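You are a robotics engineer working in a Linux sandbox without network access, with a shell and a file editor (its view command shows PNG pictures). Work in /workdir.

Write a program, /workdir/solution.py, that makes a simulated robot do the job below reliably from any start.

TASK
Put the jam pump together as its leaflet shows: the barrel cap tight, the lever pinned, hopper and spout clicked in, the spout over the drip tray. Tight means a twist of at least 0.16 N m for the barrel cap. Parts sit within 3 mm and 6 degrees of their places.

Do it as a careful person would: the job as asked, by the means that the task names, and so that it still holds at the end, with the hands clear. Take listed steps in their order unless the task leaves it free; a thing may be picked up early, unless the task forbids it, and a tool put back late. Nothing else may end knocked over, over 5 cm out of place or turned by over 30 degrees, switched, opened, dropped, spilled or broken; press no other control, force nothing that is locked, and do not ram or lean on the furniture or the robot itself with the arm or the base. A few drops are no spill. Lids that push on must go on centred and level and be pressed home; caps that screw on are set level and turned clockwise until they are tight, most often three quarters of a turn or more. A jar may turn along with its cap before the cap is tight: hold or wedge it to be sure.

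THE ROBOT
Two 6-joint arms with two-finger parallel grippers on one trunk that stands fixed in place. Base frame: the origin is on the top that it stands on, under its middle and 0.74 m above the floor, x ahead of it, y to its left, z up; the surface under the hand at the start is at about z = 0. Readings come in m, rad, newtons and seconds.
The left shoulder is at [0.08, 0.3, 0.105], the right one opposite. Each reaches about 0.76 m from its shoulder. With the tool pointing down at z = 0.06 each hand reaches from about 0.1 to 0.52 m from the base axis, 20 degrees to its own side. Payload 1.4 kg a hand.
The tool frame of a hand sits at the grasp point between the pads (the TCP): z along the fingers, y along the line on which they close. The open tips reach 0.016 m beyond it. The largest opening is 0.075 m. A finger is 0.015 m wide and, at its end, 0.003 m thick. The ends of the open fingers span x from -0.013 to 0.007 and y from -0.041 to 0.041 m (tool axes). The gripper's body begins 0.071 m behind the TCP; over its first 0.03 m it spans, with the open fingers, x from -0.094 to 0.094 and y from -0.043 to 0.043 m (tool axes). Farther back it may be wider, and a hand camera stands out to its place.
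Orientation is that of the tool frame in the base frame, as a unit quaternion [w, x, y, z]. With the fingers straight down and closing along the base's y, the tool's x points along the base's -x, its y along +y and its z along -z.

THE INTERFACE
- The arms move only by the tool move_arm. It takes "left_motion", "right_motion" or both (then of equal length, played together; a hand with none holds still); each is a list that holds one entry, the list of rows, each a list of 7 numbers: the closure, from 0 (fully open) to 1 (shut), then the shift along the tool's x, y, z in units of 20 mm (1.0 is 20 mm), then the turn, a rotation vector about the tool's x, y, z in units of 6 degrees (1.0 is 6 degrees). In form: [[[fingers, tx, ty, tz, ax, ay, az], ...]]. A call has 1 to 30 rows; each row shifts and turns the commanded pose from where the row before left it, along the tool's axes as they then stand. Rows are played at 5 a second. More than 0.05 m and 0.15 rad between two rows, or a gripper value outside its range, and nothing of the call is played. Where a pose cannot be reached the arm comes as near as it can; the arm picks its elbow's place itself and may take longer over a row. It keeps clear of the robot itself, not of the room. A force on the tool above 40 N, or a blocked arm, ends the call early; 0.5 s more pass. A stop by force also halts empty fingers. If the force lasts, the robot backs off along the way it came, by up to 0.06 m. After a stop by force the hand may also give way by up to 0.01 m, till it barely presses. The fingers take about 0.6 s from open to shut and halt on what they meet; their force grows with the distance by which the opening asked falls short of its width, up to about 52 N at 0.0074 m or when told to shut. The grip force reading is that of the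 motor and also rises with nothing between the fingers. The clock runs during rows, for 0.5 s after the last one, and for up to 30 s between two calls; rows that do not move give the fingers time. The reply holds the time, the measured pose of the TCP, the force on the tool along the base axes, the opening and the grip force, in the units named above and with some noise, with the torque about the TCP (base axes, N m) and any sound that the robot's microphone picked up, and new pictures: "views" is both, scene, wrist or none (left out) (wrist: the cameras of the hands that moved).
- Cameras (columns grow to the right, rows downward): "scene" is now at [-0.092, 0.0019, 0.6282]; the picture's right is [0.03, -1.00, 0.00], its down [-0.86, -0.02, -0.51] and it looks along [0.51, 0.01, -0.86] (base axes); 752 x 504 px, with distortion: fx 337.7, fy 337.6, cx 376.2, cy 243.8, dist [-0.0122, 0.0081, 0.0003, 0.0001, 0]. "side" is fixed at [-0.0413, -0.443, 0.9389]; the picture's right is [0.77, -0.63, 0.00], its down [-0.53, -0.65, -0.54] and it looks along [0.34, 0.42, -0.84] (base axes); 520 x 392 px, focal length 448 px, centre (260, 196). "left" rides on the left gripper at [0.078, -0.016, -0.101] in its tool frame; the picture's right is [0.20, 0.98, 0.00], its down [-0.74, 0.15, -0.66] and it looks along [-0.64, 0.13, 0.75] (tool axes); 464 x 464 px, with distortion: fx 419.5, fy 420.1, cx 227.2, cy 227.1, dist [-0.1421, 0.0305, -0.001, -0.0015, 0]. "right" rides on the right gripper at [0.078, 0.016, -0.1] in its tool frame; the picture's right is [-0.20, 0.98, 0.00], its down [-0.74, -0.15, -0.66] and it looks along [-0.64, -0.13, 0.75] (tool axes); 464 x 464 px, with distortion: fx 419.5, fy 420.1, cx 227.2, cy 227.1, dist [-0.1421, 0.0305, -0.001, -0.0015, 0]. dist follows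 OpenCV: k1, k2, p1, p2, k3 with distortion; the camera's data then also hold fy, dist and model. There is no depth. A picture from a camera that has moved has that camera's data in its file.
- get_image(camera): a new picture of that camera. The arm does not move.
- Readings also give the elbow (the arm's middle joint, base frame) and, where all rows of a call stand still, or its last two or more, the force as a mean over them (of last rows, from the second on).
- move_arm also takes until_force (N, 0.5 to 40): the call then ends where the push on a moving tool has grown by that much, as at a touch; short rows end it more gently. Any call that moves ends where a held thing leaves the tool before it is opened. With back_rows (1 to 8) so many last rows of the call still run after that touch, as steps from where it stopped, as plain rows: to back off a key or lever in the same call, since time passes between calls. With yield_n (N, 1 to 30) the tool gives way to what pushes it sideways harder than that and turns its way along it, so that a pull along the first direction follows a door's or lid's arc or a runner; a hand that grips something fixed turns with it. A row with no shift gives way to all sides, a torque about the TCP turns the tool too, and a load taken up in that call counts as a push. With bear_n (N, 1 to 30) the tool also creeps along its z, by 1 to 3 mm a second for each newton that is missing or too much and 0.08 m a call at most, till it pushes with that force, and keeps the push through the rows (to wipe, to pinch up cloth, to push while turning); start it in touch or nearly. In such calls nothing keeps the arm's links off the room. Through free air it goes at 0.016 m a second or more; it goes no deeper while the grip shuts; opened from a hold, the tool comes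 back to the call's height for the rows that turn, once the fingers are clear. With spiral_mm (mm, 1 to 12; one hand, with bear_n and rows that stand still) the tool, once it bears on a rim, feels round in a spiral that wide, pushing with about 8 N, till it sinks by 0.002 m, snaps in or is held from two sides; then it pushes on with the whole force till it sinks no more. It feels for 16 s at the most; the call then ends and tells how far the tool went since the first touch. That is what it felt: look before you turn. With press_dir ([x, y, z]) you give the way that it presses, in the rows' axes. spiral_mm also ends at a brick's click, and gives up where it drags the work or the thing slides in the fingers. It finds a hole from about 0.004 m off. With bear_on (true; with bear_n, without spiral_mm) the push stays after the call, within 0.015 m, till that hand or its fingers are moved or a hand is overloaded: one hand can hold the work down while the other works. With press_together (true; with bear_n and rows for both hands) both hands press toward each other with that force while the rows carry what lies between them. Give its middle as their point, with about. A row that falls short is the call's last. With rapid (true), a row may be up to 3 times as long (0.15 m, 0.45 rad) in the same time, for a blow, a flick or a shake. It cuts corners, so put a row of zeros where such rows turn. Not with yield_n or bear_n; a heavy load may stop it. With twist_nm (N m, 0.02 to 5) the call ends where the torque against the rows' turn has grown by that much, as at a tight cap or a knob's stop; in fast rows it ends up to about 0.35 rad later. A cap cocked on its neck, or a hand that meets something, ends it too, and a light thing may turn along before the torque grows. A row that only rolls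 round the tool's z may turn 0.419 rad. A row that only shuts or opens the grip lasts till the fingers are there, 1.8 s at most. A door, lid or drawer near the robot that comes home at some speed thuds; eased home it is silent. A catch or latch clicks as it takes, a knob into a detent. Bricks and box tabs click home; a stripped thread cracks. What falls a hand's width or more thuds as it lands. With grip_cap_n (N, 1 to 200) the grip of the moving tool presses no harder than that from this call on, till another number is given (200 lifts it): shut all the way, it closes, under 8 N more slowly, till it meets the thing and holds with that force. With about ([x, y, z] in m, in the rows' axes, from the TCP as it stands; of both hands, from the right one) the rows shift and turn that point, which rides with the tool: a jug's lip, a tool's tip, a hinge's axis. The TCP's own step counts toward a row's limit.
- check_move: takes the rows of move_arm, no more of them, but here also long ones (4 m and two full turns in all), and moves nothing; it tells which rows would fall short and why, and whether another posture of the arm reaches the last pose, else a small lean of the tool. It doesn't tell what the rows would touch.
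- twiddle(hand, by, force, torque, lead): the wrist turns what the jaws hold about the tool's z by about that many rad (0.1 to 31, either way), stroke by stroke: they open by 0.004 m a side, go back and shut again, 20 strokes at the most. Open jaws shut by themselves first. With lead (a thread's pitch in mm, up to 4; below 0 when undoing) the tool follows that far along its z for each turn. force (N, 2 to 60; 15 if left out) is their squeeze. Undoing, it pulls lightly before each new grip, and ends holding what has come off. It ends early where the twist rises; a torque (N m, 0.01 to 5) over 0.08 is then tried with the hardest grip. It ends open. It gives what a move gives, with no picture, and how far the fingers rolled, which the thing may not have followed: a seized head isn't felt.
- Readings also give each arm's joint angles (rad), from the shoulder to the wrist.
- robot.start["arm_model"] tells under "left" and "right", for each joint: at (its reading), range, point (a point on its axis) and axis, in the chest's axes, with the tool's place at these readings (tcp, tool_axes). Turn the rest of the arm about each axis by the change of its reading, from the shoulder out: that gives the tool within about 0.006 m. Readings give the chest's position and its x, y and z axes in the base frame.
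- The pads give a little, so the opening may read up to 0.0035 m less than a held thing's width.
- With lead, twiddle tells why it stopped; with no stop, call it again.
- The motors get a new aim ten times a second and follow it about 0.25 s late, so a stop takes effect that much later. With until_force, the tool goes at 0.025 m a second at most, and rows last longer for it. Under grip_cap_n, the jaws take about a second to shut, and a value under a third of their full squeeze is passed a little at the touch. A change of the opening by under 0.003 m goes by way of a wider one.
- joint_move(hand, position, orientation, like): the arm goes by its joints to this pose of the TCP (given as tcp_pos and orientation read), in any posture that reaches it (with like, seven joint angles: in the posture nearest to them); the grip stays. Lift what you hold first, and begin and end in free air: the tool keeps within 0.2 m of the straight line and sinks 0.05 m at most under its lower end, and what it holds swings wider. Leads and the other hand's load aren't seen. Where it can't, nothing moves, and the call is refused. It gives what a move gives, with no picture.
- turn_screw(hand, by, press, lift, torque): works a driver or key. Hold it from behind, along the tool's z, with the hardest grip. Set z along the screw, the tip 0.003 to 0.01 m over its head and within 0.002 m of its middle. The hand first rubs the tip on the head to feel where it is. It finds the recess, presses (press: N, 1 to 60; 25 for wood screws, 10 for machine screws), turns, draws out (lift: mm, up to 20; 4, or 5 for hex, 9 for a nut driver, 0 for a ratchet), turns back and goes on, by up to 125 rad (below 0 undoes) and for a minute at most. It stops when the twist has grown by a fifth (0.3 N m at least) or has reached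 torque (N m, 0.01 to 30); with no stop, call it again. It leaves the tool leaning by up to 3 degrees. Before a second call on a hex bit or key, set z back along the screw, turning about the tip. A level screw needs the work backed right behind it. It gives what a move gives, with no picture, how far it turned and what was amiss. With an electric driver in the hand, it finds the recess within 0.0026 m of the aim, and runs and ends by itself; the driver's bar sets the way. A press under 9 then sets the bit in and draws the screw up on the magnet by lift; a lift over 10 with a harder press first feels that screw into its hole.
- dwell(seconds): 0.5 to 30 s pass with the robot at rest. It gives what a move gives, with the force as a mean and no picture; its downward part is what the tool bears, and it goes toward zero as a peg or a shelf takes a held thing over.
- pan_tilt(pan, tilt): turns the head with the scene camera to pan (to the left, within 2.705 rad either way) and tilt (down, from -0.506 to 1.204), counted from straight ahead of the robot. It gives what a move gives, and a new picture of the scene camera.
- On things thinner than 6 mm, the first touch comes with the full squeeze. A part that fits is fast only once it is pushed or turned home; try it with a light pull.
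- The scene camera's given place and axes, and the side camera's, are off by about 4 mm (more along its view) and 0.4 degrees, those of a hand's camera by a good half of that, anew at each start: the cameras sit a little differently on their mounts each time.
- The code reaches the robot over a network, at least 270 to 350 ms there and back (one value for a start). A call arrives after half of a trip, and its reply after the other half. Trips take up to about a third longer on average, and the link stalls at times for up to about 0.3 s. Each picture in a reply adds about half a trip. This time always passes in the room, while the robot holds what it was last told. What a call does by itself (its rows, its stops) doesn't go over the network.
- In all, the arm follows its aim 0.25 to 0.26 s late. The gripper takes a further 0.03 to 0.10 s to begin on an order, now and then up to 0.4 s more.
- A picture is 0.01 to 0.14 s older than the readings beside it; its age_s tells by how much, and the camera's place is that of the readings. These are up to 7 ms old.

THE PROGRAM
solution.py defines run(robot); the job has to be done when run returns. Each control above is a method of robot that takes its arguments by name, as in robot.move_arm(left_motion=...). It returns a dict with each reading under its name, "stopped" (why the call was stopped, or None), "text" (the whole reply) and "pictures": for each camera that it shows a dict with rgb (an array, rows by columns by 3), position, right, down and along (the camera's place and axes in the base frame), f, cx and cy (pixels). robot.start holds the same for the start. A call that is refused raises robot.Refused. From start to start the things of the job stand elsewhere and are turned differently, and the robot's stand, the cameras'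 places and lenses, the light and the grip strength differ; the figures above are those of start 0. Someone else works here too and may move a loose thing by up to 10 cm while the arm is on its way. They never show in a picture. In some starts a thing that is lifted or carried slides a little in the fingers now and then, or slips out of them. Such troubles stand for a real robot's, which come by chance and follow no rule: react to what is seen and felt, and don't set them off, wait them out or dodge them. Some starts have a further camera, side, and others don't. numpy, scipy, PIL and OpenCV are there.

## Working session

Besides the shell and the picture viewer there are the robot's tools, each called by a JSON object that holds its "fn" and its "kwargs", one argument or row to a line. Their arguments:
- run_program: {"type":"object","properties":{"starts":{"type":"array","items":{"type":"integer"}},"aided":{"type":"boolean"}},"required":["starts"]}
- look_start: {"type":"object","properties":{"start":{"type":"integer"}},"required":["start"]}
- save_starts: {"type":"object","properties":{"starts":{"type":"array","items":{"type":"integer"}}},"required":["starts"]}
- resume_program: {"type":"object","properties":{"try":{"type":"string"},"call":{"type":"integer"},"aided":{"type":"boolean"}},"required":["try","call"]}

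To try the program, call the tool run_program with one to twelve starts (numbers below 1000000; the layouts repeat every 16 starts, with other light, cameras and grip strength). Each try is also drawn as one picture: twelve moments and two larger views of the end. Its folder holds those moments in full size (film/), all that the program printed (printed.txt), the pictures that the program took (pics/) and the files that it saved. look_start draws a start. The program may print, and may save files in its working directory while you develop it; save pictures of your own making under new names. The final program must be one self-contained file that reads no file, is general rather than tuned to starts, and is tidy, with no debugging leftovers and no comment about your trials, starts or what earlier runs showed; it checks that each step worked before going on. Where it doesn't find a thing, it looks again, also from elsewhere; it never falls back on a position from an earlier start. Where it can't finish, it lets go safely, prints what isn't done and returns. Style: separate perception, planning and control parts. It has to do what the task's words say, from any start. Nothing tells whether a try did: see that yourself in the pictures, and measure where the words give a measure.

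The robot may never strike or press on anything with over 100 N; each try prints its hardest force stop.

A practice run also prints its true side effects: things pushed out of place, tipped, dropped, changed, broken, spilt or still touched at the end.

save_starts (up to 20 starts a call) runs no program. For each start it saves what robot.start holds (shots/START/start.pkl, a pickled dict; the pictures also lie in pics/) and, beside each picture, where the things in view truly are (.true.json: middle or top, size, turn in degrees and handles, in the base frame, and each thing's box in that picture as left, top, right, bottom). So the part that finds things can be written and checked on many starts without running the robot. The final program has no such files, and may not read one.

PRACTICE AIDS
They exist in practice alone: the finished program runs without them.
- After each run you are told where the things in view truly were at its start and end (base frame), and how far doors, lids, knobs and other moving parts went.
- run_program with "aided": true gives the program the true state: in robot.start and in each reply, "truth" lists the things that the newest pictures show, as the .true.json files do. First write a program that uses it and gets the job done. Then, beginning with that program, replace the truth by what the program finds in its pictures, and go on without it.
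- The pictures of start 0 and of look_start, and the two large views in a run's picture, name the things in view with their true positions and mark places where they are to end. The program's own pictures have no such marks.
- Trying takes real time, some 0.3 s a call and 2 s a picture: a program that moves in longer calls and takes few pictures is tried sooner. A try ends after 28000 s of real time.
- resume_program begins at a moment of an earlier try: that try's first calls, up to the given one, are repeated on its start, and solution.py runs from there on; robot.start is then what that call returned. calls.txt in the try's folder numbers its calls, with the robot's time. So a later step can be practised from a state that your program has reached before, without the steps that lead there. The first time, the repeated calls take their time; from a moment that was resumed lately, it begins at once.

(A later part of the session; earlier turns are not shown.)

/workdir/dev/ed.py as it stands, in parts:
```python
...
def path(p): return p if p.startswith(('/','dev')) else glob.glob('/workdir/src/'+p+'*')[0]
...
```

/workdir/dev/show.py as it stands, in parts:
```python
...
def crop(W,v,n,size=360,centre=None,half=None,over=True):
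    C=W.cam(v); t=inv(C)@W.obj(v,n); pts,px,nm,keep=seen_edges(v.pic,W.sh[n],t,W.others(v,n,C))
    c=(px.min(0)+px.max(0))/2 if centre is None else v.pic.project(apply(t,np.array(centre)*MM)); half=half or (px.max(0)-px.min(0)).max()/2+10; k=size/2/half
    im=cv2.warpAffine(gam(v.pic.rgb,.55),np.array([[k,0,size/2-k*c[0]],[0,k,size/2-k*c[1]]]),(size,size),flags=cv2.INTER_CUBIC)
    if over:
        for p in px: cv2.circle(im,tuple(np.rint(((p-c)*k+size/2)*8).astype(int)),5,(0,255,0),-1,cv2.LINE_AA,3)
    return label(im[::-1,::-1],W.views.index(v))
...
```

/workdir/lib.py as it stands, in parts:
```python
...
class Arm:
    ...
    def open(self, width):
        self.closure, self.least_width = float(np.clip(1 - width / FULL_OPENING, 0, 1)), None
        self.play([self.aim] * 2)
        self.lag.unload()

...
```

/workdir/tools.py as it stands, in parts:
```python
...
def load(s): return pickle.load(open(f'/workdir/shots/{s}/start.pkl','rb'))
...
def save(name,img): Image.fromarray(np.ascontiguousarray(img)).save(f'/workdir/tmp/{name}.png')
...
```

```bash
cd /workdir; cat runs/032_start173/pics/012_scene.json; echo; cat > tmp/v173.py <<'E'
import json,glob,numpy as np,os
from PIL import Image,ImageDraw
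P=np.array([-0.045,0.483,0.021])
tiles=[]
for f in sorted(glob.glob('runs/032_start173/pics/*.json')):
    d=json.load(open(f)); n=os.path.basename(f)[:-5]
    try: p=np.array(d['position']); R=np.array([d['right'],d['down'],d['along']])
    except KeyError: continue
    l=R@(P-p)
    if l[2]<0.05: continue
    u=d['f']*l[0]/l[2]+d['cx']; v=d['f']*l[1]/l[2]+d['cy']
    im=Image.open(f[:-5]+'.png').convert('RGB')
    if 0<u<im.width and 0<v<im.height and int(n[:3])<830:
        print(n,int(u),int(v),round(float(np.linalg.norm(l)),2))
        t=im.crop((int(u)-70,int(v)-70,int(u)+70,int(v)+70)); ImageDraw.Draw(t).text((2,2),n,fill='yellow'); tiles.append(t)
W=9; out=Image.new('RGB',(140*W,140*((len(tiles)+W-1)//W)))
for k,t in enumerate(tiles): out.paste(t,(140*(k%W),140*(k//W)))
out.save('tmp/v173.png')
E
./py tmp/v173.py
```

```text
{"position": [-0.1279, 0.055, 0.624], "right": [0.864, -0.5036, 0.0], "down": [-0.4486, -0.7698, -0.4541], "along": [0.2287, 0.3923, -0.891], "f": 307.6, "cx": 376.2, "cy": 243.8, "fy": 307.5, "dist": [-0.0122, 0.0081, 0.0003, 0.0001, 0], "model": "radial", "age_s": 0.121}
000_scene 236 203 0.75
000_side 262 337 0.93
010_scene 91 434 0.78
011_scene 189 323 0.76
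012_scene 315 204 0.74
013_scene 86 416 0.78
044_right 383 461 0.64
047_right 279 255 0.76
057_right 117 429 0.65
069_left 222 358 0.36
079_left 364 408 0.35
114_scene 188 323 0.76
154_scene 188 323 0.76
160_right 186 267 0.67
164_right 189 285 0.66
169_right 185 268 0.67
195_scene 188 323 0.76
222_scene 188 323 0.76
272_scene 188 323 0.76
327_scene 188 323 0.76
449_scene 188 323 0.76
463_scene 188 323 0.76
484_scene 188 323 0.76
536_scene 188 323 0.76
541_right 233 224 0.57
543_right 237 244 0.56
548_right 234 231 0.57
592_scene 188 323 0.76
594_scene 188 323 0.76
595_scene 314 204 0.74
596_scene 86 417 0.78
604_right 155 268 0.56
637_scene 188 323 0.76
639_scene 188 323 0.76
640_scene 314 204 0.74
641_scene 86 417 0.78
691_scene 188 323 0.76
693_scene 188 323 0.76
694_scene 314 204 0.74
695_scene 86 417 0.78
722_right 89 284 0.64
735_right 167 302 0.67
740_scene 188 324 0.76
742_scene 188 324 0.76
743_scene 314 204 0.74
744_scene 86 418 0.78
758_right 184 344 0.51
770_right 317 404 0.73
774_left 159 434 0.39
785_scene 188 324 0.76
787_scene 188 324 0.76
788_scene 314 204 0.74
789_scene 86 418 0.78
810_left 331 457 0.33
821_left 214 136 0.3
827_left 181 28 0.13
```

View /workdir/tmp/v173.png

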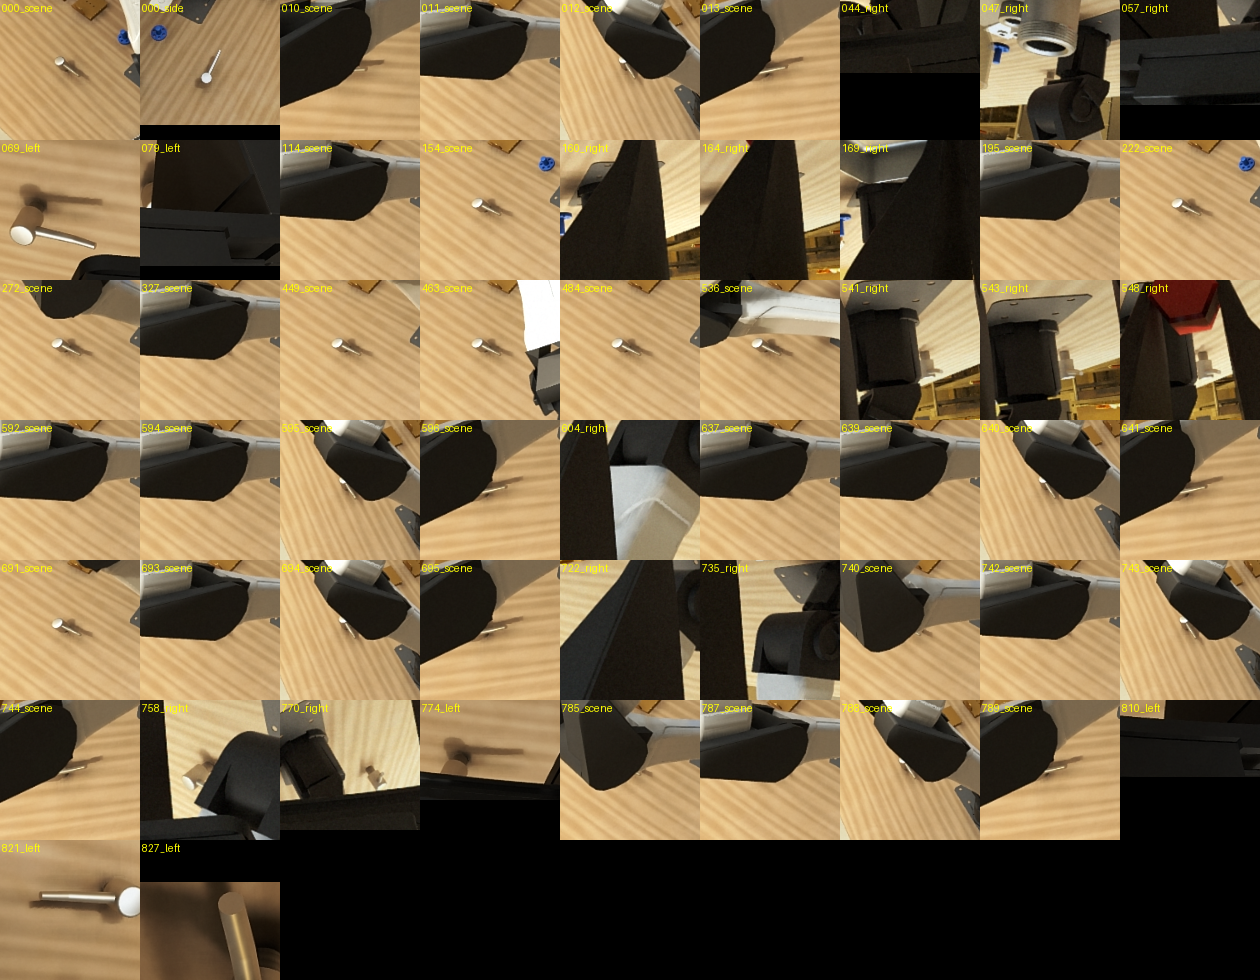

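```bash
cd /workdir; cat > tmp/vball.py <<'E'
import json,glob,numpy as np,os
from PIL import Image,ImageDraw
T={176:((.420,.060,.072),(.380,-.048,.125)),177:((.367,.111,.072),(.330,.002,.125)),178:((.414,.072,.072),(.365,-.032,.125))}
rows=[]
for s,(ball,pist) in T.items():
    best=[];last=[]
    for f in sorted(glob.glob(f'runs/032_start{s}/pics/*.json')):
        d=json.load(open(f)); n=os.path.basename(f)[:-5]
        if 'scene' in n or 'side' in n: continue
        p=np.array(d['position']); R=np.array([d['right'],d['down'],d['along']])
        for P,kind in ((np.array(ball),0),(np.array(pist),1)):
            l=R@(P-p); dist=np.linalg.norm(l)
            if l[2]<0.05 or dist>0.33: continue
            u=d['f']*l[0]/l[2]+d['cx']; v=d['f']*l[1]/l[2]+d['cy']
            if not(50<u<414 and 50<v<380): continue
            if kind==0 and (p[2]-P[2])/dist>0.85:
                im=Image.open(f[:-5]+'.png').convert('RGB'); t=im.crop((int(u)-90,int(v)-90,int(u)+90,int(v)+90))
                a=np.asarray(t).astype(int); red=((a[...,0]>1.9*a[...,1])&(a[...,0]>50))[50:130,50:130].sum()
                best.append((n,red,t))
            if kind==1: last.append((n,f,u,v))
    tiles=[(n,t) for n,red,t in best if red>40]
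    tiles=tiles[-3:]
    for n,f,u,v in last[-3:]:
        tiles.append((n,Image.open(f[:-5]+'.png').convert('RGB').crop((int(u)-120,int(v)-120,int(u)+120,int(v)+120)).resize((180,180)).rotate(180)))
    rows.append((s,tiles))
out=Image.new('RGB',(180*6,180*3))
for r,(s,tiles) in enumerate(rows):
    for k,(n,t) in enumerate(tiles):
        t=t.copy(); ImageDraw.Draw(t).text((2,2),f'{s} {n}',fill='yellow'); out.paste(t,(180*k,180*r))
out.save('tmp/vball.png')
E
./py tmp/vball.py; cmp solution.py runs/032_start179/solution.py && echo same; grep -n -i "#.*\(trial\|start [0-9]\|run [0-9]\|earlier run\|todo\|debug\|hack\|tuned\)" solution.py; grep -n "^import\|^from\|print(" solution.py; sed -n 1,17p solution.py; grep -n -i "slip\|left the tool" runs/032_start170/calls.txt runs/032_start179/calls.txt | head
```

```text
same
2:import contextlib
3:import copy
4:import dataclasses
5:import functools
6:import itertools
7:import math
8:import operator
9:import re
11:import cv2
12:import numpy as np
13:from scipy import ndimage
14:from scipy.optimize import linprog
15:from scipy.spatial.distance import cdist
16:from scipy.spatial.transform import Rotation
3147:            print("The jam pump is put together.")
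3149:            print(f"Stopped, because {trouble}. Not done: {', '.join(step.name for step in self.to_do)}.")
3170:                print(f"Trying again: {trouble}.")
3244:            print(f"The {step.name} went home by feel and lies nowhere else, but the cameras do not show it.")
"""Assembles the jam pump as its leaflet shows."""
import contextlib
import copy
import dataclasses
import functools
import itertools
import math
import operator
import re

import cv2
import numpy as np
from scipy import ndimage
from scipy.optimize import linprog
from scipy.spatial.distance import cdist
from scipy.spatial.transform import Rotation
```

View /workdir/tmp/vball.png

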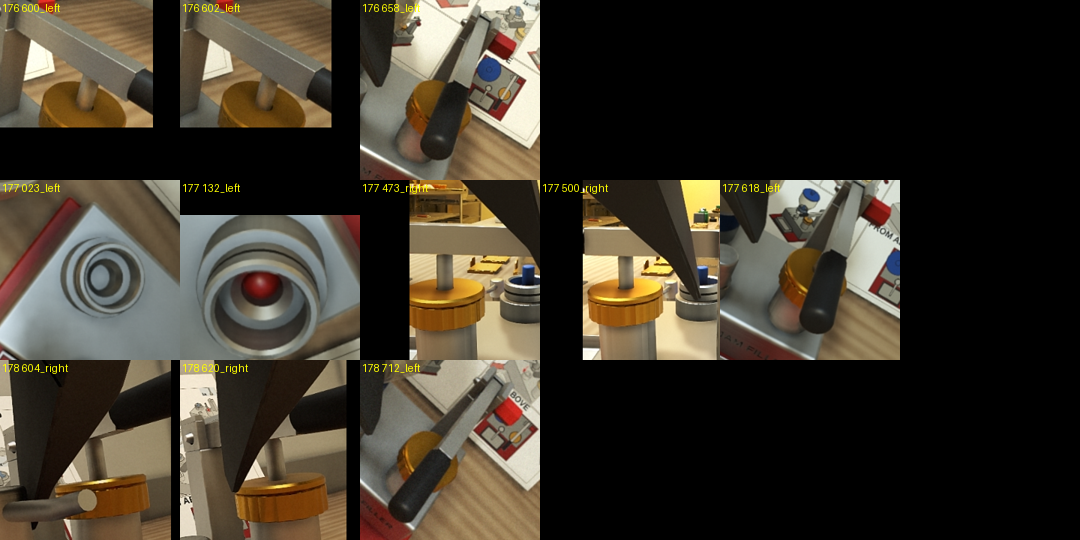

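View /workdir/runs/032_start179/film.png

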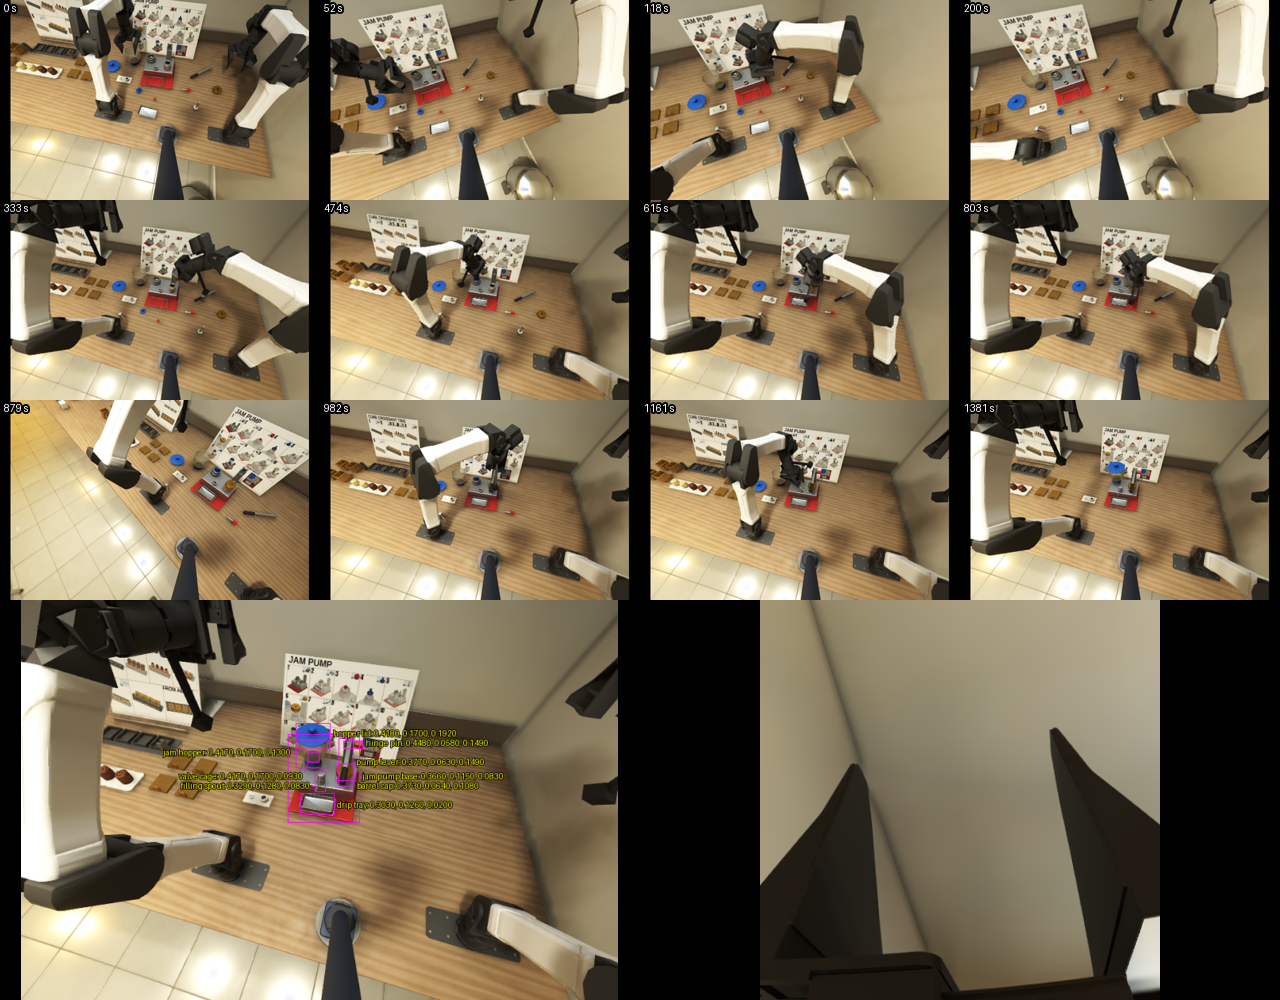

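```bash
cd /workdir; cat > tmp/vball2.py <<'E'
import json,glob,numpy as np,os
from PIL import Image,ImageDraw
T={176:(.420,.060,.072),178:(.414,.072,.072)}
out=Image.new('RGB',(160*8,160*2))
for r,(s,P) in enumerate(T.items()):
    tiles=[]
    for f in sorted(glob.glob(f'runs/032_start{s}/pics/*.json')):
        d=json.load(open(f)); n=os.path.basename(f)[:-5]
        if 'scene' in n or 'side' in n or not 90<int(n[:3])<260: continue
        p=np.array(d['position']); R=np.array([d['right'],d['down'],d['along']])
        l=R@(np.array(P)-p); dist=np.linalg.norm(l)
        if l[2]<0.05 or dist>0.36 or (p[2]-P[2])/dist<0.75: continue
        u=d['f']*l[0]/l[2]+d['cx']; v=d['f']*l[1]/l[2]+d['cy']
        if 0<u<464 and 0<v<464:
            t=Image.open(f[:-5]+'.png').convert('RGB').crop((int(u)-110,int(v)-110,int(u)+110,int(v)+110)).resize((160,160))
            ImageDraw.Draw(t).text((2,2),f'{s} {n}',fill='yellow'); tiles.append(t)
    print(s,len(tiles))
    for k,t in enumerate(tiles[:8]): out.paste(t,(160*k,160*r))
out.save('tmp/vball2.png')
E
./py tmp/vball2.py; cmp solution.py solution_032.py
```

```text
176 4
178 2
```

View /workdir/tmp/vball2.png

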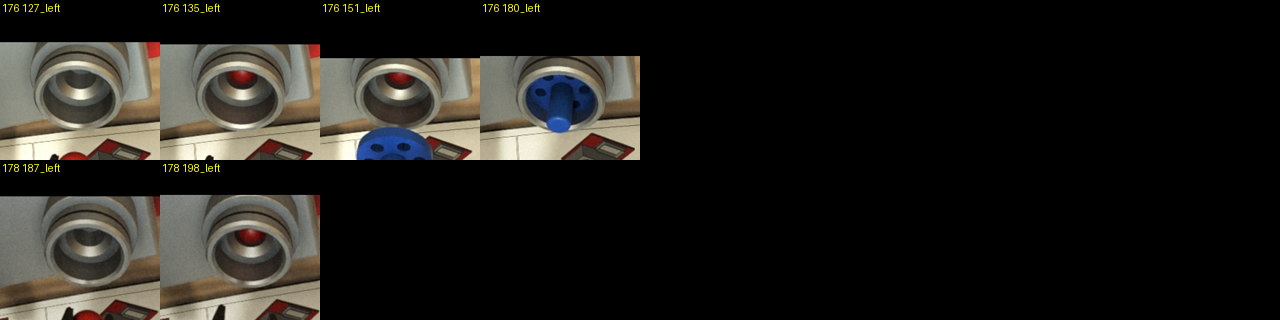

